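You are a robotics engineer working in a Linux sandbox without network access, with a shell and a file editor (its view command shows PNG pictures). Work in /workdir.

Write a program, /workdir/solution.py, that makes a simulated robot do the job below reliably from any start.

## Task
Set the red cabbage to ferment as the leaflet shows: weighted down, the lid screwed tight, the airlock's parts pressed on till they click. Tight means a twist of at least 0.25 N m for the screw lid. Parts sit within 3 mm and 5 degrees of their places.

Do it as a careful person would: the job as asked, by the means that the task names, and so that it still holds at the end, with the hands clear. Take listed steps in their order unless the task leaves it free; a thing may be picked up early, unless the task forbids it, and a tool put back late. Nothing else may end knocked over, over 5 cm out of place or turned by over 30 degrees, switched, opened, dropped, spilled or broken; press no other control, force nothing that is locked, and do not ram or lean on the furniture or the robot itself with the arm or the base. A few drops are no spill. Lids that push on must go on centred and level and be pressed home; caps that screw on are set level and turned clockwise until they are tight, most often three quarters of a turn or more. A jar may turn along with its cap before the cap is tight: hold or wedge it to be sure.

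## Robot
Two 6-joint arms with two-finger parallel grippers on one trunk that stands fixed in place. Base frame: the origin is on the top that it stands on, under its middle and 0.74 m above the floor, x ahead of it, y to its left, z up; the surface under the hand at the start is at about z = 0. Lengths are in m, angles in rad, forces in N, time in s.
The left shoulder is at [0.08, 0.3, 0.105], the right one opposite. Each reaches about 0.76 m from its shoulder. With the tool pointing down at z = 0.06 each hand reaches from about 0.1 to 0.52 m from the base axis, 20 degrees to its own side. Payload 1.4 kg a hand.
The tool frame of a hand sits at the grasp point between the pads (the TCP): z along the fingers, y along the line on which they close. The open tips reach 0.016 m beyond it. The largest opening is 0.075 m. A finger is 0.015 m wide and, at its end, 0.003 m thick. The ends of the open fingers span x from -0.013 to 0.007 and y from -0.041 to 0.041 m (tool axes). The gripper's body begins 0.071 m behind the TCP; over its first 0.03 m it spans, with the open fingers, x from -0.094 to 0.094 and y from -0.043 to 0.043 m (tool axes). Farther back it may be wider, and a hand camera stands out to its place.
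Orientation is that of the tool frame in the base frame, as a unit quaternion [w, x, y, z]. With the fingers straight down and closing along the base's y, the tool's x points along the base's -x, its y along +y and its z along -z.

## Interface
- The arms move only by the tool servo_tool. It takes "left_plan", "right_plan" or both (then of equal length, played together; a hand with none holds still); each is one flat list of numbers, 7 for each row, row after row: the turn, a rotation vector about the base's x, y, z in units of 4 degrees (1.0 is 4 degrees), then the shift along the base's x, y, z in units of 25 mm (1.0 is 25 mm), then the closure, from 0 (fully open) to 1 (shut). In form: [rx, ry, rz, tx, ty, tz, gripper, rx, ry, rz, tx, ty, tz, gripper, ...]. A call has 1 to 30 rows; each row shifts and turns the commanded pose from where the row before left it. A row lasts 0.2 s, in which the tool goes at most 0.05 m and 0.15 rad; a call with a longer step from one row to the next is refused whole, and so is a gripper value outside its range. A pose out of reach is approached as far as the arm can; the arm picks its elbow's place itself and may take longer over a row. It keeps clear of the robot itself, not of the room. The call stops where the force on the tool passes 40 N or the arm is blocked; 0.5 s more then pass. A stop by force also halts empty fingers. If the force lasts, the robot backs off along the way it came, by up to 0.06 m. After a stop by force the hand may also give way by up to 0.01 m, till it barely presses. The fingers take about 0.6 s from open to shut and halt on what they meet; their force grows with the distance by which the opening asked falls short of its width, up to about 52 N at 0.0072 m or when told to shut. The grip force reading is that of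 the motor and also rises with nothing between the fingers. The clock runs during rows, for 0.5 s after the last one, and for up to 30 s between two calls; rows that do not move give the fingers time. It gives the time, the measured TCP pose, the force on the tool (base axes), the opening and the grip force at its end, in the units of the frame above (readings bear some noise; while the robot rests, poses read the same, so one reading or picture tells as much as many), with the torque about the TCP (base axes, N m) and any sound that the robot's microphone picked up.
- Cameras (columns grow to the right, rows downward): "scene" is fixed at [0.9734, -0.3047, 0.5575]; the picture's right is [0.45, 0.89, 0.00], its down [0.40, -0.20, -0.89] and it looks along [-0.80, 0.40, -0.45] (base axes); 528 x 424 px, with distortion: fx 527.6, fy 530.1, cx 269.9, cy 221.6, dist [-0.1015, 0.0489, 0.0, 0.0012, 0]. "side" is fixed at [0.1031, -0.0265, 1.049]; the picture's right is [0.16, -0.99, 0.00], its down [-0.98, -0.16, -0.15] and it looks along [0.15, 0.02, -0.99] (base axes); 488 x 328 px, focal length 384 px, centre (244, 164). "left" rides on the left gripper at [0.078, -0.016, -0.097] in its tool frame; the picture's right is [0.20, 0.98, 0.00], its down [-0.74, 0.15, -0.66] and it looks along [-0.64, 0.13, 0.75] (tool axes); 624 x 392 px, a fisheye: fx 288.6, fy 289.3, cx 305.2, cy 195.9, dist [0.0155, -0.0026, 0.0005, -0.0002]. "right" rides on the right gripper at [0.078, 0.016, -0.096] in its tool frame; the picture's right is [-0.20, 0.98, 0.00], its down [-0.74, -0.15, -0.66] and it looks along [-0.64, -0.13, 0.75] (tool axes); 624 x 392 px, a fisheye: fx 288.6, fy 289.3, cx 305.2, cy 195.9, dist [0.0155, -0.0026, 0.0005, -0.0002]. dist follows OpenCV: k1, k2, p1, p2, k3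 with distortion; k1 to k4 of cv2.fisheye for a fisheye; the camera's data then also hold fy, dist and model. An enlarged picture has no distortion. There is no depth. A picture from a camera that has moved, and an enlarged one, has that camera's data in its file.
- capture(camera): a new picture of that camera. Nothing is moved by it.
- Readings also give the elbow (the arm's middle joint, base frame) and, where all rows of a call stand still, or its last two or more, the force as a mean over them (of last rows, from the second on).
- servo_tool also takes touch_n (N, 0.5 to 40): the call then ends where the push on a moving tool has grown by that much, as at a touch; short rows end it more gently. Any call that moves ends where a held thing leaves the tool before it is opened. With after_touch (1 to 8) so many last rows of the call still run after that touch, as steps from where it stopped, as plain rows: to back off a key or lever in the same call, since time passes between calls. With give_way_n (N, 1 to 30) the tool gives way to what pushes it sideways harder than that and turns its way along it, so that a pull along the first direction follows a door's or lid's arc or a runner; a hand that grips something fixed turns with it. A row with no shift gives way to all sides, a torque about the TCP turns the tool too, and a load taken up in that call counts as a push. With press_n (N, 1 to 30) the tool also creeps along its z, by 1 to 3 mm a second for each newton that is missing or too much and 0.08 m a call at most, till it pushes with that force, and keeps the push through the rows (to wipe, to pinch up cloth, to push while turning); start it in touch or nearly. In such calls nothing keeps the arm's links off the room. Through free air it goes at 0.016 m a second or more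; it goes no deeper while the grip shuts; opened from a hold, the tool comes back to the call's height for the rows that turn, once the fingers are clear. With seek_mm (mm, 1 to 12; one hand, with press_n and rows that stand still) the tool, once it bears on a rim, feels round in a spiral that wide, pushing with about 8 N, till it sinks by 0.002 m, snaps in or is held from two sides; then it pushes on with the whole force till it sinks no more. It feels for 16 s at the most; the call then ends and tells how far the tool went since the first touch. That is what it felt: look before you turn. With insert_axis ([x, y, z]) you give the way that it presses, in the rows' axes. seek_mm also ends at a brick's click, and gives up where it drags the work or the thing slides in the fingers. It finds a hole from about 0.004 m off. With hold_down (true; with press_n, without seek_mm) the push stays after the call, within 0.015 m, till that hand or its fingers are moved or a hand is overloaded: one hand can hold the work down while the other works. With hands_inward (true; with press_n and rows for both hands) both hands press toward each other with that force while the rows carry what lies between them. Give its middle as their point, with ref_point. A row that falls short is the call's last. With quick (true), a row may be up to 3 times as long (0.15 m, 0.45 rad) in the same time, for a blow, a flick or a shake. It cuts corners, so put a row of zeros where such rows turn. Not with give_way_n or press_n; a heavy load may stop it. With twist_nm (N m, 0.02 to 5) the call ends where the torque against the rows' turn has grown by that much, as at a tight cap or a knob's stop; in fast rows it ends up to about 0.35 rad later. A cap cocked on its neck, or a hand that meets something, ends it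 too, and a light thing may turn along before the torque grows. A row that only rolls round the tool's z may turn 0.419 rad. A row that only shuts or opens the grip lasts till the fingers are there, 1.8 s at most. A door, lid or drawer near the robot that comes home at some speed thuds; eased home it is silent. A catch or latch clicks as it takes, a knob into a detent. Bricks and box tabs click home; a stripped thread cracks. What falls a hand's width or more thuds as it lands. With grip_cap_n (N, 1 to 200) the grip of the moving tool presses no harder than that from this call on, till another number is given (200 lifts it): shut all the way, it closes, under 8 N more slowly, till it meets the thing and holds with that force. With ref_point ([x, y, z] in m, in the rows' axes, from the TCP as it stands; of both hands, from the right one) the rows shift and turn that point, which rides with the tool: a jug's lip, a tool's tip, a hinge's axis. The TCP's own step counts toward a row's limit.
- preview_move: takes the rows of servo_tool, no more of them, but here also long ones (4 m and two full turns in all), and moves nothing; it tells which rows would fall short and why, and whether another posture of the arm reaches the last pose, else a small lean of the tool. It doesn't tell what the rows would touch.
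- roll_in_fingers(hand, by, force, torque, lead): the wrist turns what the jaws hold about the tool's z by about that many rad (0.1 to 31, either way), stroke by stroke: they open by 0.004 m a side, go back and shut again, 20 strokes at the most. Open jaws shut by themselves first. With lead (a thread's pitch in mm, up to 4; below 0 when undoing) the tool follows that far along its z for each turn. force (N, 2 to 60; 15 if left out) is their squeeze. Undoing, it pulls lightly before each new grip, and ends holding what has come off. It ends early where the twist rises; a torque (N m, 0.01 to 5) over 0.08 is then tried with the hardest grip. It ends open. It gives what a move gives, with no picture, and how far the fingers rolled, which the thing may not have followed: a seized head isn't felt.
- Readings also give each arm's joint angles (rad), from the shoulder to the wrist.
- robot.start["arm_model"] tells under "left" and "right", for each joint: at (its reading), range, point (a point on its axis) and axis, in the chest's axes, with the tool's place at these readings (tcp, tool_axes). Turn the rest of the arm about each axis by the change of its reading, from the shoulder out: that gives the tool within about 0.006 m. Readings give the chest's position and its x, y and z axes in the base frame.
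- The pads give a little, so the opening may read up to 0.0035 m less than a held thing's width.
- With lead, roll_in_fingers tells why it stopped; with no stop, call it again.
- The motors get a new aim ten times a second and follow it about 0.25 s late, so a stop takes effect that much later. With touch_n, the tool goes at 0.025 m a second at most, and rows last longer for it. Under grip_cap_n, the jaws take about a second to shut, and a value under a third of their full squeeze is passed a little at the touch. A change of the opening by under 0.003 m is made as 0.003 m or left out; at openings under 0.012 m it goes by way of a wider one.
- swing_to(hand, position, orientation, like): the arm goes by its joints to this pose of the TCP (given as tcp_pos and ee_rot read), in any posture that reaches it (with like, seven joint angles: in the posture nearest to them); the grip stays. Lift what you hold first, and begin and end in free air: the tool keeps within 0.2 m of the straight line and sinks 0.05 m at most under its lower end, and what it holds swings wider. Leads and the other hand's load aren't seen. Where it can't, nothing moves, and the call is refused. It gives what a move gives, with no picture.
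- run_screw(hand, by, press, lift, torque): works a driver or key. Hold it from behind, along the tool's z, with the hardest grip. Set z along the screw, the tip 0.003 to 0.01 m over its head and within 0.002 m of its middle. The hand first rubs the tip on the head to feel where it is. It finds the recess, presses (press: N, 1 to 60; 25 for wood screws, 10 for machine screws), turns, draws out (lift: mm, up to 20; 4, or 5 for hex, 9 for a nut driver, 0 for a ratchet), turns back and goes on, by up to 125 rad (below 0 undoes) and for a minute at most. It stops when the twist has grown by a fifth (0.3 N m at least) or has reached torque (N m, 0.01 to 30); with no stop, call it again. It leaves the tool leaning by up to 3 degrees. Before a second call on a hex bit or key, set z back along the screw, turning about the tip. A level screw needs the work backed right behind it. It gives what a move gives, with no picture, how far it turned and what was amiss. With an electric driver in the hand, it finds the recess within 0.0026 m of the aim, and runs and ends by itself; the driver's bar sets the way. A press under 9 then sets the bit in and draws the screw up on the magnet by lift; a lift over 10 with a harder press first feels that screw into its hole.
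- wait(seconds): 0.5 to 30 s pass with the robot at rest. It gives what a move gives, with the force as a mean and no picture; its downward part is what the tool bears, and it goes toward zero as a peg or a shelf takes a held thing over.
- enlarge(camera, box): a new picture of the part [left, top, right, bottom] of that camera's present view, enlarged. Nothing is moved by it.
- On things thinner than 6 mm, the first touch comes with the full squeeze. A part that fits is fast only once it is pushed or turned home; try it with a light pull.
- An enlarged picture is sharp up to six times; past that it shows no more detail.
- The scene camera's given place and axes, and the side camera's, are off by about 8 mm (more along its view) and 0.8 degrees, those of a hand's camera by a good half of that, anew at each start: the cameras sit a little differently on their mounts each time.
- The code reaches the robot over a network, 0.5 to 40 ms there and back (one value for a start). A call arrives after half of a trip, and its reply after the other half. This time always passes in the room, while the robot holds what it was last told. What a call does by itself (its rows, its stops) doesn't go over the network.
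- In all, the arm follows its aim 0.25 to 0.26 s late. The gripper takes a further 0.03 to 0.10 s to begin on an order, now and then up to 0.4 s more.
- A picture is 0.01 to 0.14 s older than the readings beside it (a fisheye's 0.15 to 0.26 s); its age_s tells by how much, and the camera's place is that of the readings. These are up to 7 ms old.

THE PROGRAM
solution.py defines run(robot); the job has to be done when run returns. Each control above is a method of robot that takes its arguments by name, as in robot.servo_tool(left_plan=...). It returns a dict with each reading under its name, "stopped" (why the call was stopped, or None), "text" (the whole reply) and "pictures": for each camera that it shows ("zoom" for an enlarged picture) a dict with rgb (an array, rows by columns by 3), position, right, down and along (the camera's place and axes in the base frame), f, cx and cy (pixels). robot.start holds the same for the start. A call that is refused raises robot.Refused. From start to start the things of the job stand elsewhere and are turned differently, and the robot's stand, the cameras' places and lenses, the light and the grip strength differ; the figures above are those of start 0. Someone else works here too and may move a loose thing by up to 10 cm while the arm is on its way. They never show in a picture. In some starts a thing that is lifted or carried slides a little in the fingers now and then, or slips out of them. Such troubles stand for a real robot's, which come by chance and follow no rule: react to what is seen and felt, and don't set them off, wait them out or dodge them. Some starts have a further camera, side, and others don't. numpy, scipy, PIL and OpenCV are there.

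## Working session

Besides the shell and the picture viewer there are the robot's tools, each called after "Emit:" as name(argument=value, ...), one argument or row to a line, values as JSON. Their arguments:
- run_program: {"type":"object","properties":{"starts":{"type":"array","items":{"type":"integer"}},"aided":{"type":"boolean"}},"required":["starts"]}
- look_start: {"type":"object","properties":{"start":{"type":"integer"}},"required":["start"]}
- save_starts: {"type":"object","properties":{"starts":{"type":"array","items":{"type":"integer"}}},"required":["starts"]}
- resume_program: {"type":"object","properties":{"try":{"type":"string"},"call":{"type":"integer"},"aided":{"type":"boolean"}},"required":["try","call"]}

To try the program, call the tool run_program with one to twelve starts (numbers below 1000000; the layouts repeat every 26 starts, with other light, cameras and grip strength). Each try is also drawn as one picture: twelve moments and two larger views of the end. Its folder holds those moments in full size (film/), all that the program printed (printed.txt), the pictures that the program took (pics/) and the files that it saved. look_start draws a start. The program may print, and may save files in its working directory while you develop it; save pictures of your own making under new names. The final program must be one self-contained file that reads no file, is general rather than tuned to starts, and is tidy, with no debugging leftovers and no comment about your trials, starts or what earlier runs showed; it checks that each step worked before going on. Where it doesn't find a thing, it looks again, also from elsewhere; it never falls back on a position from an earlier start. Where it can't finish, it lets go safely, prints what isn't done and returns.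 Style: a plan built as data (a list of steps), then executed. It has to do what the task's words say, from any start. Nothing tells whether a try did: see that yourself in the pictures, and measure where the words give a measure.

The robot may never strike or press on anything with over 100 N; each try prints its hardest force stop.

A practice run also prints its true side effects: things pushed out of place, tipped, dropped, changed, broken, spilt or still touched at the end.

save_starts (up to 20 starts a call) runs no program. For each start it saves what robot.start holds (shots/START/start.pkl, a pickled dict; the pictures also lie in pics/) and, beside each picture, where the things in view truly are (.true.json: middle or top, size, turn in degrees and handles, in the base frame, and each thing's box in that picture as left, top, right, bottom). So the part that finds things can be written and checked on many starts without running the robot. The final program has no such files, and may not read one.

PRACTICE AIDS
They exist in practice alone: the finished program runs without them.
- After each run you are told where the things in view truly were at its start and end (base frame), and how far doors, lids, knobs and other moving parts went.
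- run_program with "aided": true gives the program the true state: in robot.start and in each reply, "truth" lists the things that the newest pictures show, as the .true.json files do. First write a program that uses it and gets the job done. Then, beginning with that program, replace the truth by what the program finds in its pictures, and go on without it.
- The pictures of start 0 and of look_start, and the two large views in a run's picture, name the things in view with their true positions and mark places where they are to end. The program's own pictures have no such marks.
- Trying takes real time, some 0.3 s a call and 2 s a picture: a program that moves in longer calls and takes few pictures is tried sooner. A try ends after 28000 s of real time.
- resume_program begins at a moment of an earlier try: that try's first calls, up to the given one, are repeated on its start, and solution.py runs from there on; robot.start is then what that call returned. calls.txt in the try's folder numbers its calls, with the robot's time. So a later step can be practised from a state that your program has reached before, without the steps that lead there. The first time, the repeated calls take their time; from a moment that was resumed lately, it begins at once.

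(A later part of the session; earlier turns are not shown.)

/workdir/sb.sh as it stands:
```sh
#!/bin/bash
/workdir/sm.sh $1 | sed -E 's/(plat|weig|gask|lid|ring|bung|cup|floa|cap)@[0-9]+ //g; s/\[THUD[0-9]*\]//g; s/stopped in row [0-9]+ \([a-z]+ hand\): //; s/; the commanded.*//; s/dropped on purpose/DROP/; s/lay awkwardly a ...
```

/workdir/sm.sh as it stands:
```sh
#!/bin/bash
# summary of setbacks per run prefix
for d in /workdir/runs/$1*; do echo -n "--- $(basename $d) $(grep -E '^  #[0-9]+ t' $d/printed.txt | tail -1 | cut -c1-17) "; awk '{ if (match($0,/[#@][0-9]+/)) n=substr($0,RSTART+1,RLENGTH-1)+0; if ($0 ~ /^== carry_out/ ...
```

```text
truly, at the end (base frame, m): red cabbage jar middle [0.294, 0.076, 0.092], turned -89.0 degrees; press plate middle [0.292, 0.077, 0.146], turned -109.0 degrees; stoneware weight middle [0.293, 0.077, 0.151], turned -132.0 degrees; stoneware weight middle [0.293, 0.078, 0.136], turned -132.0 degrees; silicone gasket middle [0.293, 0.075, 0.17], turned -143.0 degrees; month ring middle [0.293, 0.076, 0.184], turned -167.0 degrees; airlock float middle [0.292, 0.076, 0.247], turned -28.0 degrees; screw lid middle [0.294, 0.076, 0.181], turned 143.0 degrees; rubber bung middle [0.294, 0.076, 0.202], turned 45.0 degrees; airlock cup middle [0.293, 0.076, 0.231], turned -28.0 degrees; airlock cap middle [0.293, 0.076, 0.264], turned -149.0 degrees; airlock block middle [0.206, -0.18, 0.026], turned -86.0 degrees; blue t-shirt middle [0.299, -0.428, 0.044], its own corners (two of the hem, then the upper outer ends) [[0.308, -0.522, 0.003], [0.281, -0.418, 0.002], [0.428, -0.509, 0.012], [0.24, -0.497, 0.001]], the middle of its top edge [0.332, -0.318, 0.005], 12% lying open; beech work board middle [0.295, 0.044, 0.006],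 turned -87.0 degrees; cabbage leaflet middle [0.599, 0.104, 0.133], turned -93.0 degrees
                                                                                                                                                                                                                                                                                                                                                                                                                                                                                                                                                                                                                                                                                                                                                                                                                                                                                                                                                                                                                                                                                                                                                                                                                                                                                                                                                                                                                                                                                                                                                                                                                                                                                                                                                                                                                                                                                                                                                                                                                                                                                                                                                                                                                                                                                                                                                                                                      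                                                                                                                                                                                            .

start 96: the program ran to its end; ended at 554 s after 484 calls; force stops 0; side effects: none; picture: runs/031_start96/film.png
truly, at the start (base frame, m): red cabbage jar middle [0.368, 0.057, 0.092], turned -89.0 degrees; press plate middle [0.442, 0.173, 0.034], turned -89.0 degrees; stoneware weight middle [0.457, 0.281, 0.02], turned -89.0 degrees; stoneware weight middle [0.372, 0.28, 0.02], turned -89.0 degrees; silicone gasket middle [0.292, 0.171, 0.017], turned -89.0 degrees; month ring middle [0.28, 0.281, 0.017], turned -89.0 degrees; airlock float middle [0.348, -0.243, 0.028], turned -89.0 degrees; screw lid middle [0.442, -0.196, 0.034], turned -89.0 degrees; rubber bung middle [0.267, -0.169, 0.039], turned -89.0 degrees; airlock cup middle [0.268, -0.226, 0.056], turned -89.0 degrees; airlock cap middle [0.341, -0.162, 0.018], turned -89.0 degrees; airlock block middle [0.268, -0.199, 0.026], turned -89.0 degrees; blue t-shirt middle [0.299, -0.528, 0.044], its own corners (two of the hem, then the upper outer ends) [[0.308, -0.622, 0.003], [0.281, -0.518, 0.002], [0.428, -0.609, 0.012], [0.24, -0.597, 0.001]], the middle of its top edge [0.332, -0.418, 0.005], 12% lying open; beech work board middle [0.369, 0.025, 0.006], turned -89.0 degrees; cabbage leaflet middle [0.63, -0.049, 0.133], turned -87.0 degrees; folded blue t-shirt middle [0.617, -0.511, 0.009], turned -1.0 degrees
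truly, at the end (base frame, m): red cabbage jar middle [0.365, 0.057, 0.092], turned -92.0 degrees; press plate middle [0.365, 0.057, 0.146], turned -116.0 degrees; stoneware weight middle [0.366, 0.057, 0.151], turned -130.0 degrees; stoneware weight middle [0.366, 0.056, 0.136], turned -130.0 degrees; silicone gasket middle [0.365, 0.057, 0.17], turned -103.0 degrees; month ring middle [0.365, 0.057, 0.184], turned -139.0 degrees; airlock float middle [0.365, 0.058, 0.247], turned -51.0 degrees; screw lid middle [0.365, 0.057, 0.181], turned 131.0 degrees; rubber bung middle [0.365, 0.057, 0.202], turned 34.0 degrees; airlock cup middle [0.365, 0.057, 0.231], turned -39.0 degrees; airlock cap middle [0.365, 0.057, 0.264], turned -3.0 degrees; airlock block middle [0.271, -0.195, 0.026], turned -89.0 degrees; blue t-shirt middle [0.299, -0.528, 0.044], its own corners (two of the hem, then the upper outer ends) [[0.308, -0.622, 0.003], [0.281, -0.518, 0.002], [0.428, -0.609, 0.012], [0.24, -0.597, 0.001]], the middle of its top edge [0.332, -0.418, 0.005], 12% lying open; beech work board middle [0.369, 0.025, 0.006], turned -89.0 degrees
                                                                                                                                                                                                                                                                                                                                                                                                                                                                                                                                                                                                                                                                                                                                                                                                                                                                                                                                                                                                                                                                                                                                                                                                                                                                                       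                                                                                                                                                                                                                                                                                                                                                                                                                                                                                                                                                                                                                                                                                                                                                                                                                                                                                                                                                                                                                                                                                                                                                                                                                                                                                                           .

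start 97: the program ran to its end; ended at 548 s after 486 calls; force stops 0; side effects: none; picture: runs/031_start97/film.png
truly, at the start (base frame, m): red cabbage jar middle [0.294, 0.079, 0.092], turned -90.0 degrees; press plate middle [0.368, 0.194, 0.034], turned -90.0 degrees; stoneware weight middle [0.385, 0.302, 0.02], turned -90.0 degrees; stoneware weight middle [0.3, 0.302, 0.02], turned -90.0 degrees; silicone gasket middle [0.218, 0.193, 0.017], turned -90.0 degrees; month ring middle [0.208, 0.303, 0.017], turned -90.0 degrees; airlock float middle [0.271, -0.221, 0.028], turned -90.0 degrees; screw lid middle [0.365, -0.175, 0.034], turned -90.0 degrees; rubber bung middle [0.191, -0.146, 0.039], turned -90.0 degrees; airlock cup middle [0.192, -0.203, 0.056], turned -90.0 degrees; airlock cap middle [0.265, -0.14, 0.018], turned -90.0 degrees; blue t-shirt middle [0.299, -0.478, 0.044], its own corners (two of the hem, then the upper outer ends) [[0.308, -0.572, 0.003], [0.281, -0.468, 0.002], [0.428, -0.559, 0.012], [0.24, -0.547, 0.001]], the middle of its top edge [0.332, -0.368, 0.005], 12% lying open; airlock block middle [0.191, -0.176, 0.026], turned -90.0 degrees; beech work board middle [0.294, 0.047, 0.006], turned -90.0 degrees; folded blue t-shirt middle [0.617, -0.461, 0.009], turned -1.0 degrees; folded blue t-shirt middle [0.622, -0.478, 0.029], turned 1.0 degrees
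truly, at the end (base frame, m): red cabbage jar middle [0.291, 0.08, 0.092], turned -97.0 degrees; press plate middle [0.292, 0.079, 0.146], turned -118.0 degrees; stoneware weight middle [0.293, 0.078, 0.151], turned -142.0 degrees; stoneware weight middle [0.293, 0.078, 0.136], turned -142.0 degrees; silicone gasket middle [0.292, 0.08, 0.17], turned -151.0 degrees; month ring middle [0.291, 0.08, 0.184], turned -178.0 degrees; airlock float middle [0.291, 0.082, 0.247], turned -30.0 degrees; screw lid middle [0.291, 0.08, 0.181], turned 134.0 degrees; rubber bung middle [0.291, 0.08, 0.202], turned 36.0 degrees; airlock cup middle [0.291, 0.08, 0.231], turned -31.0 degrees; airlock cap middle [0.291, 0.08, 0.264], turned -139.0 degrees; airlock block middle [0.194, -0.17, 0.026], turned -89.0 degrees; blue t-shirt middle [0.299, -0.478, 0.044], its own corners (two of the hem, then the upper outer ends) [[0.308, -0.572, 0.003], [0.281, -0.468, 0.002], [0.428, -0.559, 0.012], [0.24, -0.547, 0.001]], the middle of its top edge [0.332, -0.368, 0.005], 12% lying open; beech work board middle [0.294, 0.047, 0.006], turned -90.0 degrees; cabbage leaflet middle [0.577, -0.028, 0.133], turned -91.0 degrees
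                                                                                                                                                                                                                                                                                                                                                                                                                                                                                                                                                                                                                                                                                                                                                                                                                                                                                                                                                                                                                                                                                                                                                                                                                                                                                                                                                                                                                                                                                                                                                                                                                                                                                                                                                                                                                                                                                                                                                                                                                                                                                                                                                                                                                                                                                                                                                                                                                                                                                                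                                                                                                  .

start 98: the program ran to its end; ended at 533 s after 464 calls; force stops 0; side effects: none; picture: runs/031_start98/film.png
truly, at the start (base frame, m): red cabbage jar middle [0.329, 0.078, 0.092], turned -85.0 degrees; press plate middle [0.393, 0.2, 0.034], turned -85.0 degrees; stoneware weight middle [0.4, 0.309, 0.02], turned -85.0 degrees; stoneware weight middle [0.316, 0.301, 0.02], turned -85.0 degrees; silicone gasket middle [0.244, 0.186, 0.017], turned -85.0 degrees; month ring middle [0.224, 0.295, 0.017], turned -85.0 degrees; airlock float middle [0.33, -0.223, 0.028], turned -85.0 degrees; screw lid middle [0.421, -0.168, 0.034], turned -85.0 degrees; rubber bung middle [0.245, -0.154, 0.039], turned -85.0 degrees; airlock cup middle [0.25, -0.211, 0.056], turned -85.0 degrees; airlock cap middle [0.318, -0.142, 0.018], turned -85.0 degrees; airlock block middle [0.247, -0.184, 0.026], turned -85.0 degrees; blue t-shirt middle [0.299, -0.478, 0.044], its own corners (two of the hem, then the upper outer ends) [[0.308, -0.572, 0.003], [0.281, -0.468, 0.002], [0.428, -0.559, 0.012], [0.24, -0.547, 0.001]], the middle of its top edge [0.332, -0.368, 0.005], 12% lying open; beech work board middle [0.331, 0.047, 0.006], turned -85.0 degrees; folded blue t-shirt middle [0.617, -0.461, 0.009], turned -1.0 degrees; folded blue t-shirt middle [0.622, -0.478, 0.029], turned 1.0 degrees
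truly, at the end (base frame, m): red cabbage jar middle [0.328, 0.08, 0.092], turned -92.0 degrees; press plate middle [0.329, 0.08, 0.146], turned -117.0 degrees; stoneware weight middle [0.328, 0.08, 0.151], turned -128.0 degrees; stoneware weight middle [0.329, 0.079, 0.136], turned -128.0 degrees; silicone gasket middle [0.327, 0.08, 0.17], turned -77.0 degrees; month ring middle [0.328, 0.081, 0.184], turned -173.0 degrees; airlock float middle [0.328, 0.079, 0.247], turned -17.0 degrees; screw lid middle [0.328, 0.08, 0.181], turned 125.0 degrees; rubber bung middle [0.328, 0.08, 0.202], turned 27.0 degrees; airlock cup middle [0.328, 0.08, 0.231], turned -29.0 degrees; airlock cap middle [0.328, 0.08, 0.264], turned -5.0 degrees; airlock block middle [0.251, -0.179, 0.026], turned -84.0 degrees; blue t-shirt middle [0.299, -0.478, 0.044], its own corners (two of the hem, then the upper outer ends) [[0.308, -0.572, 0.003], [0.281, -0.468, 0.002], [0.428, -0.559, 0.012], [0.24, -0.547, 0.001]], the middle of its top edge [0.332, -0.368, 0.005], 12% lying open; beech work board middle [0.331, 0.047, 0.006], turned -85.0 degrees
                                                                                                                                                                                                                                                                                                                                                                                                                                                                                                                                                                                                                                                                                                                                                                                                                                                                                                                                                                                                                                                                                                                                                                                                                                                                                                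                                                                                                                                                                                                                                                                                                                                                                                                                                                                                                                                                                                                                                                                                                                                                                                                                                                                                                                                                                                                                                                                                                                                                                                                                                                                                                  .

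start 99: the program ran to its end; ended at 502 s after 439 calls; force stops 0; side effects: none; picture: runs/031_start99/film.png
truly, at the start (base frame, m): red cabbage jar middle [0.323, 0.048, 0.092], turned -94.0 degrees; press plate middle [0.406, 0.157, 0.034], turned -94.0 degrees; stoneware weight middle [0.431, 0.264, 0.02], turned -94.0 degrees; stoneware weight middle [0.346, 0.27, 0.02], turned -94.0 degrees; silicone gasket middle [0.257, 0.168, 0.017], turned -94.0 degrees; month ring middle [0.255, 0.278, 0.017], turned -94.0 degrees; airlock float middle [0.277, -0.249, 0.028], turned -94.0 degrees; screw lid middle [0.375, -0.21, 0.034], turned -94.0 degrees; rubber bung middle [0.203, -0.168, 0.039], turned -94.0 degrees; airlock cup middle [0.199, -0.225, 0.056], turned -94.0 degrees; airlock cap middle [0.278, -0.168, 0.018], turned -94.0 degrees; airlock block middle [0.201, -0.198, 0.026], turned -94.0 degrees; blue t-shirt middle [0.299, -0.528, 0.044], its own corners (two of the hem, then the upper outer ends) [[0.308, -0.622, 0.003], [0.281, -0.518, 0.002], [0.428, -0.609, 0.012], [0.24, -0.597, 0.001]], the middle of its top edge [0.332, -0.418, 0.005], 12% lying open; beech work board middle [0.321, 0.016, 0.006], turned -94.0 degrees; cabbage leaflet middle [0.62, 0.042, 0.133], turned -81.0 degrees; folded blue t-shirt middle [0.617, -0.511, 0.009], turned -1.0 degrees
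truly, at the end (base frame, m): red cabbage jar middle [0.322, 0.047, 0.092], turned -95.0 degrees; press plate middle [0.322, 0.047, 0.146], turned -114.0 degrees; stoneware weight middle [0.322, 0.047, 0.151], turned -137.0 degrees; stoneware weight middle [0.321, 0.047, 0.136], turned -137.0 degrees; silicone gasket middle [0.321, 0.047, 0.17], turned -81.0 degrees; month ring middle [0.321, 0.047, 0.184], turned -161.0 degrees; airlock float middle [0.323, 0.048, 0.247], turned -30.0 degrees; screw lid middle [0.322, 0.047, 0.181], turned 132.0 degrees; rubber bung middle [0.322, 0.047, 0.202], turned -43.0 degrees; airlock cup middle [0.322, 0.047, 0.231], turned -29.0 degrees; airlock cap middle [0.322, 0.047, 0.264], turned -149.0 degrees; airlock block middle [0.2, -0.195, 0.026], turned -94.0 degrees; blue t-shirt middle [0.299, -0.528, 0.044], its own corners (two of the hem, then the upper outer ends) [[0.308, -0.622, 0.003], [0.281, -0.518, 0.002], [0.428, -0.609, 0.012], [0.24, -0.597, 0.001]], the middle of its top edge [0.332, -0.418, 0.005], 12% lying open; beech work board middle [0.321, 0.016, 0.006], turned -94.0 degrees
                                                                                                                                                                                                                                                                                                                                                                                                                                                                                                                                                                                                                                                                                                                                                                                                                                                                                                                                                                                                                                                                                                                                                                                                                                                                                       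                                                                                                                                                                                                                                                                                                                                                                                                                                                                                                                                                                                                                                                                                                                                                                                                                                                                                                                                                                                                                                                                                                                                                                                                                                                                                                           .

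start 100: the program ran to its end; ended at 525 s after 462 calls; force stops 0; side effects: none; picture: runs/031_start100/film.png
truly, at the start (base frame, m): red cabbage jar middle [0.279, 0.082, 0.092], turned -88.0 degrees; press plate middle [0.351, 0.199, 0.034], turned -88.0 degrees; stoneware weight middle [0.364, 0.307, 0.02], turned -88.0 degrees; stoneware weight middle [0.279, 0.305, 0.02], turned -88.0 degrees; silicone gasket middle [0.201, 0.194, 0.017], turned -88.0 degrees; month ring middle [0.187, 0.304, 0.017], turned -88.0 degrees; airlock float middle [0.264, -0.219, 0.028], turned -88.0 degrees; screw lid middle [0.357, -0.17, 0.034], turned -88.0 degrees; rubber bung middle [0.183, -0.146, 0.039], turned -88.0 degrees; airlock cup middle [0.184, -0.203, 0.056], turned -88.0 degrees; airlock cap middle [0.256, -0.138, 0.018], turned -88.0 degrees; blue t-shirt middle [0.299, -0.478, 0.044], its own corners (two of the hem, then the upper outer ends) [[0.308, -0.572, 0.003], [0.281, -0.468, 0.002], [0.428, -0.559, 0.012], [0.24, -0.547, 0.001]], the middle of its top edge [0.332, -0.368, 0.005], 12% lying open; airlock block middle [0.184, -0.176, 0.026], turned -88.0 degrees; beech work board middle [0.28, 0.05, 0.006], turned -88.0 degrees; folded blue t-shirt middle [0.617, -0.461, 0.009], turned -1.0 degrees; folded blue t-shirt middle [0.622, -0.478, 0.029], turned 1.0 degrees
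truly, at the end (base frame, m): red cabbage jar middle [0.279, 0.081, 0.092], turned -88.0 degrees; press plate middle [0.281, 0.08, 0.146], turned -108.0 degrees; stoneware weight middle [0.282, 0.08, 0.151], turned -132.0 degrees; stoneware weight middle [0.282, 0.08, 0.136], turned -145.0 degrees; silicone gasket middle [0.28, 0.081, 0.17], turned -146.0 degrees; month ring middle [0.28, 0.082, 0.184], turned -172.0 degrees; airlock float middle [0.281, 0.082, 0.247], turned -28.0 degrees; screw lid middle [0.279, 0.081, 0.181], turned 146.0 degrees; rubber bung middle [0.279, 0.081, 0.202], turned -33.0 degrees; airlock cup middle [0.279, 0.081, 0.231], turned -28.0 degrees; airlock cap middle [0.279, 0.082, 0.264], turned -148.0 degrees; airlock block middle [0.184, -0.172, 0.026], turned -88.0 degrees; blue t-shirt middle [0.299, -0.478, 0.044], its own corners (two of the hem, then the upper outer ends) [[0.308, -0.572, 0.003], [0.281, -0.468, 0.002], [0.428, -0.559, 0.012], [0.24, -0.547, 0.001]], the middle of its top edge [0.332, -0.368, 0.005], 12% lying open; beech work board middle [0.28, 0.05, 0.006], turned -88.0 degrees; cabbage leaflet middle [0.589, 0.047, 0.133], turned -89.0 degrees
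                                                                                                                                                                                                                                                                                                                                                                                                                                                                                                                                                                                                                                                                                                                                                                                                                                                                                                                                                                                                                                                                                                                                                                                                                                                                                                                                                                                                                                                                                                                                                                                                                                                                                                                                                                                                                                                                                                                                                                                                                                                                                                                                                                                                                                                                                                                                                                                                                                                                                                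                                                                                                  .

start 101: the program ran to its end; ended at 534 s after 462 calls; force stops 0; side effects: none; picture: runs/031_start101/film.png
truly, at the start (base frame, m): red cabbage jar middle [0.318, 0.068, 0.092], turned -87.0 degrees; press plate middle [0.388, 0.186, 0.034], turned -87.0 degrees; stoneware weight middle [0.4, 0.295, 0.02], turned -87.0 degrees; stoneware weight middle [0.315, 0.291, 0.02], turned -87.0 degrees; silicone gasket middle [0.238, 0.18, 0.017], turned -87.0 degrees; month ring middle [0.223, 0.289, 0.017], turned -87.0 degrees; airlock float middle [0.307, -0.233, 0.028], turned -87.0 degrees; screw lid middle [0.4, -0.182, 0.034], turned -87.0 degrees; rubber bung middle [0.225, -0.16, 0.039], turned -87.0 degrees; airlock cup middle [0.227, -0.217, 0.056], turned -87.0 degrees; airlock cap middle [0.298, -0.152, 0.018], turned -87.0 degrees; blue t-shirt middle [0.299, -0.478, 0.044], its own corners (two of the hem, then the upper outer ends) [[0.308, -0.572, 0.003], [0.281, -0.468, 0.002], [0.428, -0.559, 0.012], [0.24, -0.547, 0.001]], the middle of its top edge [0.332, -0.368, 0.005], 12% lying open; airlock block middle [0.226, -0.19, 0.026], turned -87.0 degrees; cabbage leaflet middle [0.589, 0.073, 0.133], turned -89.0 degrees; beech work board middle [0.32, 0.036, 0.006], turned -87.0 degrees; folded blue t-shirt middle [0.617, -0.461, 0.009], turned -1.0 degrees
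truly, at the end (base frame, m): red cabbage jar middle [0.313, 0.067, 0.092], turned -92.0 degrees; press plate middle [0.314, 0.066, 0.146], turned -135.0 degrees; stoneware weight middle [0.314, 0.066, 0.151], turned -133.0 degrees; stoneware weight middle [0.314, 0.066, 0.136], turned -133.0 degrees; silicone gasket middle [0.313, 0.067, 0.17], turned -77.0 degrees; month ring middle [0.313, 0.066, 0.184], turned -165.0 degrees; airlock float middle [0.311, 0.067, 0.248], turned -31.0 degrees; screw lid middle [0.313, 0.067, 0.181], turned 135.0 degrees; rubber bung middle [0.313, 0.067, 0.202], turned 37.0 degrees; airlock cup middle [0.313, 0.067, 0.232], turned -32.0 degrees; airlock cap middle [0.313, 0.066, 0.266], turned -152.0 degrees; airlock block middle [0.228, -0.186, 0.026], turned -87.0 degrees; blue t-shirt middle [0.299, -0.478, 0.044], its own corners (two of the hem, then the upper outer ends) [[0.308, -0.572, 0.003], [0.281, -0.468, 0.002], [0.428, -0.559, 0.012], [0.24, -0.547, 0.001]], the middle of its top edge [0.332, -0.368, 0.005], 12% lying open; beech work board middle [0.32, 0.036, 0.006], turned -87.0 degrees; cabbage leaflet middle [0.589, 0.073, 0.133], turned -89.0 degrees
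                                                                                                                                                                                                                                                                                                                                                                                                                                                                                                                                                                                                                                                                                                                                                                                                                                                                                                                                                                                                                                                                                                                                                                                                                                                                                                                                                                                                                                                                                                                                                                                                                                                                                                                                                                                                                                                                                                                                                                                                                                                                                                                                                                                                                                                                                                                                                                                                                                                                                                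                                                                                                  .

start 102: the program ran to its end; ended at 493 s after 435 calls; force stops 0; side effects: none; picture: runs/031_start102/film.png
truly, at the start (base frame, m): red cabbage jar middle [0.306, 0.068, 0.092], turned -89.0 degrees; press plate middle [0.379, 0.185, 0.034], turned -89.0 degrees; stoneware weight middle [0.393, 0.293, 0.02], turned -89.0 degrees; stoneware weight middle [0.308, 0.291, 0.02], turned -89.0 degrees; silicone gasket middle [0.229, 0.181, 0.017], turned -89.0 degrees; month ring middle [0.216, 0.291, 0.017], turned -89.0 degrees; airlock float middle [0.288, -0.232, 0.028], turned -89.0 degrees; screw lid middle [0.382, -0.184, 0.034], turned -89.0 degrees; rubber bung middle [0.207, -0.158, 0.039], turned -89.0 degrees; airlock cup middle [0.208, -0.215, 0.056], turned -89.0 degrees; airlock cap middle [0.281, -0.152, 0.018], turned -89.0 degrees; blue t-shirt middle [0.299, -0.478, 0.044], its own corners (two of the hem, then the upper outer ends) [[0.308, -0.572, 0.003], [0.281, -0.468, 0.002], [0.428, -0.559, 0.012], [0.24, -0.547, 0.001]], the middle of its top edge [0.332, -0.368, 0.005], 12% lying open; airlock block middle [0.208, -0.188, 0.026], turned -89.0 degrees; beech work board middle [0.307, 0.036, 0.006], turned -89.0 degrees; folded blue t-shirt middle [0.617, -0.461, 0.009], turned -1.0 degrees; folded blue t-shirt middle [0.622, -0.478, 0.029], turned 1.0 degrees
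truly, at the end (base frame, m): red cabbage jar middle [0.305, 0.067, 0.092], turned -93.0 degrees; press plate middle [0.307, 0.067, 0.146], turned -111.0 degrees; stoneware weight middle [0.306, 0.066, 0.151], turned -136.0 degrees; stoneware weight middle [0.306, 0.066, 0.136], turned -136.0 degrees; silicone gasket middle [0.305, 0.067, 0.17], turned -69.0 degrees; month ring middle [0.306, 0.068, 0.184], turned -176.0 degrees; airlock float middle [0.305, 0.068, 0.247], turned -71.0 degrees; screw lid middle [0.305, 0.067, 0.181], turned 124.0 degrees; rubber bung middle [0.305, 0.067, 0.202], turned 26.0 degrees; airlock cup middle [0.305, 0.067, 0.231], turned -21.0 degrees; airlock cap middle [0.305, 0.067, 0.264], turned -141.0 degrees; airlock block middle [0.21, -0.181, 0.026], turned -89.0 degrees; blue t-shirt middle [0.299, -0.478, 0.044], its own corners (two of the hem, then the upper outer ends) [[0.308, -0.572, 0.003], [0.281, -0.468, 0.002], [0.428, -0.559, 0.012], [0.24, -0.547, 0.001]], the middle of its top edge [0.332, -0.368, 0.005], 12% lying open; beech work board middle [0.307, 0.036, 0.006], turned -89.0 degrees
                                                                                                                                                                                                                                                                                                                                                                                                                                                                                                                                                                                                                                                                                                                                                                                                                                                                                                                                                                                                                                                                                                                                                                                                                                                                                       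                                                                                                                                                                                                                                                                                                                                                                                                                                                                                                                                                                                                                                                                                                                                                                                                                                                                                                                                                                                                                                                                                                                                                                                                                                                                                                           .

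start 103: the program ran to its end; ended at 521 s after 452 calls; force stops 0; side effects: none; picture: runs/031_start103/film.png
truly, at the start (base frame, m): red cabbage jar middle [0.311, 0.057, 0.092], turned -90.0 degrees; press plate middle [0.387, 0.172, 0.034], turned -90.0 degrees; stoneware weight middle [0.404, 0.28, 0.02], turned -90.0 degrees; stoneware weight middle [0.319, 0.28, 0.02], turned -90.0 degrees; silicone gasket middle [0.237, 0.172, 0.017], turned -90.0 degrees; month ring middle [0.227, 0.282, 0.017], turned -90.0 degrees; airlock float middle [0.286, -0.243, 0.028], turned -90.0 degrees; screw lid middle [0.381, -0.197, 0.034], turned -90.0 degrees; rubber bung middle [0.207, -0.167, 0.039], turned -90.0 degrees; airlock cup middle [0.207, -0.224, 0.056], turned -90.0 degrees; airlock cap middle [0.281, -0.162, 0.018], turned -90.0 degrees; airlock block middle [0.207, -0.197, 0.026], turned -90.0 degrees; blue t-shirt middle [0.299, -0.528, 0.044], its own corners (two of the hem, then the upper outer ends) [[0.308, -0.622, 0.003], [0.281, -0.518, 0.002], [0.428, -0.609, 0.012], [0.24, -0.597, 0.001]], the middle of its top edge [0.332, -0.418, 0.005], 12% lying open; beech work board middle [0.311, 0.025, 0.006], turned -90.0 degrees; folded blue t-shirt middle [0.617, -0.511, 0.009], turned -1.0 degrees; folded blue t-shirt middle [0.622, -0.528, 0.029], turned 1.0 degrees
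truly, at the end (base frame, m): red cabbage jar middle [0.308, 0.057, 0.092], turned -102.0 degrees; press plate middle [0.307, 0.056, 0.146], turned -120.0 degrees; stoneware weight middle [0.307, 0.056, 0.151], turned -146.0 degrees; stoneware weight middle [0.307, 0.056, 0.136], turned -146.0 degrees; silicone gasket middle [0.308, 0.058, 0.17], turned -80.0 degrees; month ring middle [0.308, 0.058, 0.184], turned -174.0 degrees; airlock float middle [0.31, 0.058, 0.247], turned -34.0 degrees; screw lid middle [0.308, 0.057, 0.181], turned 127.0 degrees; rubber bung middle [0.308, 0.057, 0.202], turned 29.0 degrees; airlock cup middle [0.308, 0.058, 0.231], turned -22.0 degrees; airlock cap middle [0.309, 0.058, 0.264], turned -142.0 degrees; airlock block middle [0.211, -0.19, 0.026], turned -90.0 degrees; blue t-shirt middle [0.299, -0.528, 0.044], its own corners (two of the hem, then the upper outer ends) [[0.308, -0.622, 0.003], [0.281, -0.518, 0.002], [0.428, -0.609, 0.012], [0.24, -0.597, 0.001]], the middle of its top edge [0.332, -0.418, 0.005], 12% lying open; beech work board middle [0.312, 0.025, 0.006], turned -90.0 degrees
                                                                                                                                                                                                                                                                                                                                                                                                                                                                                                                                                                                                                                                                                                                                                                                                                                                                                                                                                                                                                                                                                                                                                                                                                                                                                       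                                                                                                                                                                                                                                                                                                                                                                                                                                                                                                                                                                                                                                                                                                                                                                                                                                                                                                                                                                                                                                                                                                                                                                                                                                                                                                           .

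start 104: the program ran to its end; ended at 588 s after 504 calls; force stops 0; side effects: none; picture: runs/031_start104/film.png
truly, at the start (base frame, m): red cabbage jar middle [0.336, 0.066, 0.092], turned -90.0 degrees; press plate middle [0.411, 0.181, 0.034], turned -90.0 degrees; stoneware weight middle [0.428, 0.289, 0.02], turned -90.0 degrees; stoneware weight middle [0.343, 0.289, 0.02], turned -90.0 degrees; silicone gasket middle [0.261, 0.181, 0.017], turned -90.0 degrees; month ring middle [0.251, 0.291, 0.017], turned -90.0 degrees; airlock float middle [0.311, -0.234, 0.028], turned -90.0 degrees; screw lid middle [0.406, -0.188, 0.034], turned -90.0 degrees; rubber bung middle [0.232, -0.158, 0.039], turned -90.0 degrees; airlock cup middle [0.232, -0.215, 0.056], turned -90.0 degrees; airlock cap middle [0.306, -0.153, 0.018], turned -90.0 degrees; blue t-shirt middle [0.299, -0.478, 0.044], its own corners (two of the hem, then the upper outer ends) [[0.308, -0.572, 0.003], [0.281, -0.468, 0.002], [0.428, -0.559, 0.012], [0.24, -0.547, 0.001]], the middle of its top edge [0.332, -0.368, 0.005], 12% lying open; airlock block middle [0.232, -0.188, 0.026], turned -90.0 degrees; beech work board middle [0.336, 0.034, 0.006], turned -90.0 degrees; folded blue t-shirt middle [0.617, -0.461, 0.009], turned -1.0 degrees; folded blue t-shirt middle [0.622, -0.478, 0.029], turned 1.0 degrees
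truly, at the end (base frame, m): red cabbage jar middle [0.339, 0.066, 0.092], turned -87.0 degrees; press plate middle [0.341, 0.067, 0.146], turned -122.0 degrees; stoneware weight middle [0.341, 0.067, 0.151], turned -127.0 degrees; stoneware weight middle [0.34, 0.067, 0.136], turned -127.0 degrees; silicone gasket middle [0.339, 0.066, 0.17], turned -86.0 degrees; month ring middle [0.339, 0.065, 0.184], turned -153.0 degrees; airlock float middle [0.339, 0.067, 0.247], turned -50.0 degrees; screw lid middle [0.339, 0.066, 0.181], turned -177.0 degrees; rubber bung middle [0.339, 0.066, 0.202], turned -2.0 degrees; airlock cup middle [0.339, 0.066, 0.231], turned -39.0 degrees; airlock cap middle [0.339, 0.066, 0.264], turned -145.0 degrees; airlock block middle [0.235, -0.183, 0.026], turned -90.0 degrees; blue t-shirt middle [0.299, -0.478, 0.044], its own corners (two of the hem, then the upper outer ends) [[0.308, -0.572, 0.003], [0.281, -0.468, 0.002], [0.428, -0.559, 0.012], [0.24, -0.547, 0.001]], the middle of its top edge [0.332, -0.368, 0.005], 12% lying open; beech work board middle [0.336, 0.035, 0.006], turned -90.0 degrees
                                                                                                                                                                                                                                                                                                                                                                                                                                                                                                                                                                                                                                                                                                                                                                                                                                                                                                                                                                                                                                                                                                                                                                                                                                                                                      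                                                                                                                                                                                                                                                                                                                                                                                                                                                                                                                                                                                                                                                                                                                                                                                                                                                                                                                                                                                                                                                                                                                                                                                                                                                                                                            .
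```

```bash
cd /workdir && ./sb.sh 031 2>&1 | head -100; awk 'length>101{print FILENAME": "FNR": "$0}' src/*.py
```

```text
--- 031_start100 #462 t525/1378 !!135 gasket sits askew on jar !!431 FORGET cup Done.
--- 031_start101 #462 t534/1356 !!25 plate is not where it was !!318 FORGET lid Done.
--- 031_start102 #435 t493/1306 !!270 FORGET lid Done.
--- 031_start103 #452 t521/1366 !!280 FORGET lid Done.
--- 031_start104 #504 t588/1533 !!25 plate is not where it was !!159 held thing left tool !!346 bung has not clicked !!401 FORGET bung Done.
--- 031_start84 #431 t503/1354 !!163 FORGET jar Done.
--- 031_start94 #458 t538/1401 !!279 FORGET lid Done.
--- 031_start95 #469 t543/1393 !!142 gasket sits askew on jar !!331 FORGET lid Done.
--- 031_start96 #484 t554/1398 !!104 FORGET plate !!162 gasket sits askew on jar Done.
--- 031_start97 #486 t548/1461 !!112 FORGET plate !!184 lid is caught on jar !!204 lid is caught on jar Done.
--- 031_start98 #464 t533/1392 !!321 FORGET lid Done.
--- 031_start99 #439 t502/1309 !!413 FORGET cup Done.
src/b_vision.py: 13:         self.shoulders = {(self.radius, corners[wide, 1].max()), (corners[high, 0].max(), self.height)}
src/c_arm.py: 146:         """Runs through poses. Start is the pose last asked for, where that is not the present one."""
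src/f_lookout.py: 7:                 (0.27, 0.15, 0.23, 18, -100), (0.22, 0.32, 0.20, 20, -70), (0.36, 0.28, 0.20, 18, 20),
src/g_job.py: 129:         """Poses for a held part in the cleared places, each with the cost of taking it from there."""
```

```bash
cd /workdir && cat build.sh && wc -l src/*.py && cat src/a_head.py
```

```text
#!/bin/bash
# usage: build.sh [extra files]  (dev build);  build.sh final
cd /workdir
if [ "$1" = final ]; then cat src/*.py > solution.py; else cat src/*.py dev/tail.py "$@" > solution.py; fi
python3 -c "import ast;ast.parse(open('/workdir/solution.py').read())"
  202 src/a_head.py
  288 src/b_vision.py
  194 src/c_arm.py
  362 src/d_world.py
  178 src/e_pilot.py
  130 src/f_lookout.py
  390 src/g_job.py
 1744 total
"""Assembles the fermenting jar in the leaflet's order.

Every part is a solid of revolution, so it is found by fitting its outline to the edges in a hand
camera's picture. The same fits feed one Kalman filter that also learns how far the arms and their
cameras lie from where they are read. One hand works while the other one watches from the side.
"""
import re
from dataclasses import dataclass
from itertools import product

import cv2
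import numpy as np
from scipy.spatial import ConvexHull
from scipy.spatial.transform import Rotation

MM = 0.001
DEG = np.pi / 180
UP = np.array([0.0, 0.0, 1.0])
BOARD_TOP = 12 * MM
BLOCK_TOP = 40 * MM
FULL_OPENING = 75 * MM
PADS = np.array([1.5, 0, 8.5]) * MM   # where the fingers hold a part, in the tool's frame


# ---------------------------------------------------------------- the parts and the plan

@dataclass(frozen=True)
class Kind:
    """A part's shape as (radius, height) polylines, and how it is held. Lengths are in mm."""
    solid: tuple
    glass: tuple = ()        # a further polyline, which hides nothing
    sheer: bool = False      # other parts show through it
    hue: tuple = ()          # range of its hue in degrees, if it has a strong colour
    veiled: bool = False     # it may be seen through glass, which takes its colour away
    plain: float = 1         # how well its outline shows
    rest: float = 0          # height of its foot over the board while it waits
    leans: tuple = (0,)      # degrees from upright at which it may come to lie after a fall
    grip_width: float = 0
    grip_height: float = 0   # of the pads over its foot
    grip_side: float = 0     # of the grasp from its axis
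    grip_force: float = 20


KINDS = {
    "jar": Kind(
        solid=((0, 1.4), (52.2, 1.4), (52.2, 13.1), (46.8, 13.1), (46.8, 113), (0, 113)),
        glass=((50, 13.1), (50, 159.4), (46, 159.4)), hue=(285, 350), veiled=True, plain=0.6),
    "plate": Kind(
        solid=((0, 0), (43, 0), (44.5, 1.4), (44.5, 4.6), (4.9, 4.6), (4.9, 39.7), (3, 42.7),
               (0, 42.7)),
        grip_width=10, grip_height=27, grip_force=30),
    "weight": Kind(
        solid=((5.9, 2), (7.9, 0), (23.9, 0), (25.9, 1.8), (25.9, 12.6), (23.9, 14.6), (7.9, 14.6),
               (5.9, 12.6), (5.9, 2)),
        grip_width=52, grip_height=9, grip_force=30),
    "gasket": Kind(
        solid=((40.4, 0), (43.3, 0), (45.5, 3), (45.5, 7.3), (49.5, 7.3), (49.5, 9.6), (40.4, 9.6),
               (40.4, 0)),
        hue=(185, 230), grip_width=9, grip_height=11.8, grip_side=45, grip_force=15),
    "lid": Kind(
        solid=((0, 0), (55.25, 0), (55.25, 18.5), (54.25, 19.6), (18.55, 19.6), (18.55, 42.7),
               (16.9, 43.8), (10.5, 43.8), (8.9, 42.2), (8.9, 20)),
        grip_width=36, grip_height=35, grip_force=45),
    "ring": Kind(
        solid=((19.9, 1.1), (21, 0), (27.9, 0), (27.9, 9.5), (19.9, 9.5), (19.9, 1.1)),
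        hue=(75, 165), grip_width=56, grip_height=8, grip_force=15),
    "bung": Kind(
        solid=((0, 0), (7.3, 0), (8.4, 1.5), (8.4, 14), (13, 14), (13, 24.9), (12, 26), (6.5, 26),
               (4.5, 23.9), (4.5, 14)),
        hue=(2, 22), rest=14, leans=(0, 35, 65, 90, 180),
        grip_width=26, grip_height=23, grip_force=30),
    "cup": Kind(
        solid=((0, 0), (3, 0), (4.4, 2), (4.4, 21.2), (17, 21.2), (17, 24.2), (17, 45), (17, 46.1),
               (17, 72.2), (16.1, 73), (14.7, 72.6), (14.7, 24.2), (5.5, 24.2), (5.5, 63.3),
               (4, 65.1), (0, 65.1)),
        sheer=True, rest=7, leans=(90, 120, 180), grip_width=34, grip_height=45, grip_force=25),
    "float": Kind(
        solid=((0, 27), (7.7, 27), (7.7, 0), (10.5, 0), (10.5, 27.3), (10.5, 29.7), (0, 31)),
        hue=(38, 65), veiled=True, leans=(0, 90), grip_width=21, grip_height=26, grip_force=12),
    "cap": Kind(
        solid=((0, 0), (20.4, 0), (20.4, 10.8), (19.5, 11.8), (0, 11.8)),
        hue=(-15, 12), grip_width=41, grip_height=9, grip_force=28),
}


@dataclass(frozen=True)
class Step:
    """One picture of the leaflet. Heights are those of the part's foot over the base's, in mm."""
    part: str
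    base: str
    action: str
    mouth: float         # where the part first meets the base
    seat: float          # where it is home
    entry: float = 3.2   # how far it goes in freely, at the least, once it has cleared the rim
    fall: float = 0      # how far it slides on by itself where the fingers cannot follow
    ease: float = 6      # how far each finger opens to let go
    sweep: float = 0     # how far the hand may have to turn it with one grip, anticlockwise


PLAN = [
    Step("plate", "jar", "lay", mouth=160, seat=113.2),
    Step("weight 1", "plate", "lay", mouth=42.7, seat=4.8, fall=6, ease=3),
    Step("weight 2", "plate", "lay", mouth=42.7, seat=19.7, fall=1, ease=4),
    Step("gasket", "jar", "lay", mouth=160, seat=152.7, fall=2),
    Step("lid", "jar", "screw", mouth=162.3, seat=147.2, fall=5, sweep=-75 * DEG),
    Step("ring", "lid", "lay", mouth=43.8, seat=19.7),
    Step("bung", "lid", "press", mouth=43.8, seat=29.8, entry=1.1, fall=3, sweep=56 * DEG),
    Step("cup", "bung", "press", mouth=26, seat=5, fall=3),
    Step("float", "cup", "lay", mouth=73, seat=37, fall=23),
    Step("cap", "cup", "press", mouth=73, seat=64, fall=3),
]


class Setback(Exception):
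    """Something did not work; the step may be tried again."""


class Impasse(Exception):
    """Trying again would not help."""


# ---------------------------------------------------------------- geometry

def rot(vector):
    return cv2.Rodrigues(np.asarray(vector, float))[0]


def rotvec(matrix):
    return Rotation.from_matrix(matrix).as_rotvec()


def unit(v):
    return v / (np.linalg.norm(v, axis=-1, keepdims=True) + 1e-12)


def angle_between(a, b):
    return float(np.arccos(np.clip(a @ b, -1, 1)))


def turn_onto(a, b):
    """The smallest rotation that takes the direction a to the direction b."""
    return rot(unit(np.cross(a, b)) * angle_between(a, b))


def attitude(heading, tilt):
    """Tool axes with the fingers raised from straight down by tilt, toward heading."""
    return rot([0, 0, heading]) @ rot([0, -tilt, 0]) @ np.diag([-1.0, 1.0, -1.0])


def spread(across, up, tilt=0.0, spin=0.0):
    """Covariance of a twist (shift, turn) from standard deviations."""
    return np.diag([across, across, up, tilt, tilt, spin]) ** 2


def transfer(lever, axes=np.eye(3)):
    """Takes a twist given in these axes to the base's axes and to a pivot that lies lever away."""
    matrix = np.kron(np.eye(2), axes)
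    matrix[:3, 3:] = np.cross(axes.T, lever).T
    return matrix


class Pose:
    def __init__(self, p=(0, 0, 0), R=np.eye(3)):
        self.p, self.R = np.array(p, float), R

    def __matmul__(self, other):
        return Pose(self.p + self.R @ other.p, self.R @ other.R)

    def __add__(self, shift):
        return Pose(self.p + shift, self.R)

    @property
    def axis(self):
        return self.R[:, 2]

    def inverse(self):
        return Pose(-self.p @ self.R, self.R.T)

    def outer(self, points):
        return self.p + np.asarray(points) @ self.R.T

    def inner(self, points):
        return (points - self.p) @ self.R

    def moved(self, twist, pivot=None):
        pivot = self.p if pivot is None else pivot
        turn = rot(twist[3:])
        return Pose(pivot + twist[:3] + turn @ (self.p - pivot), turn @ self.R)

    def twist_to(self, other):
        return np.r_[other.p - self.p, rotvec(other.R @ self.R.T)]

    def distance(self, other, lever):
        """How far off another pose is; a turn counts as the way that it makes at this lever."""
        return np.linalg.norm(self.twist_to(other) * np.repeat([1, lever], 3))


def camera_pose(picture):
    axes = np.c_[picture["right"], picture["down"], picture["along"]]
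    return Pose(picture["position"], Rotation.from_matrix(axes).as_matrix())
```

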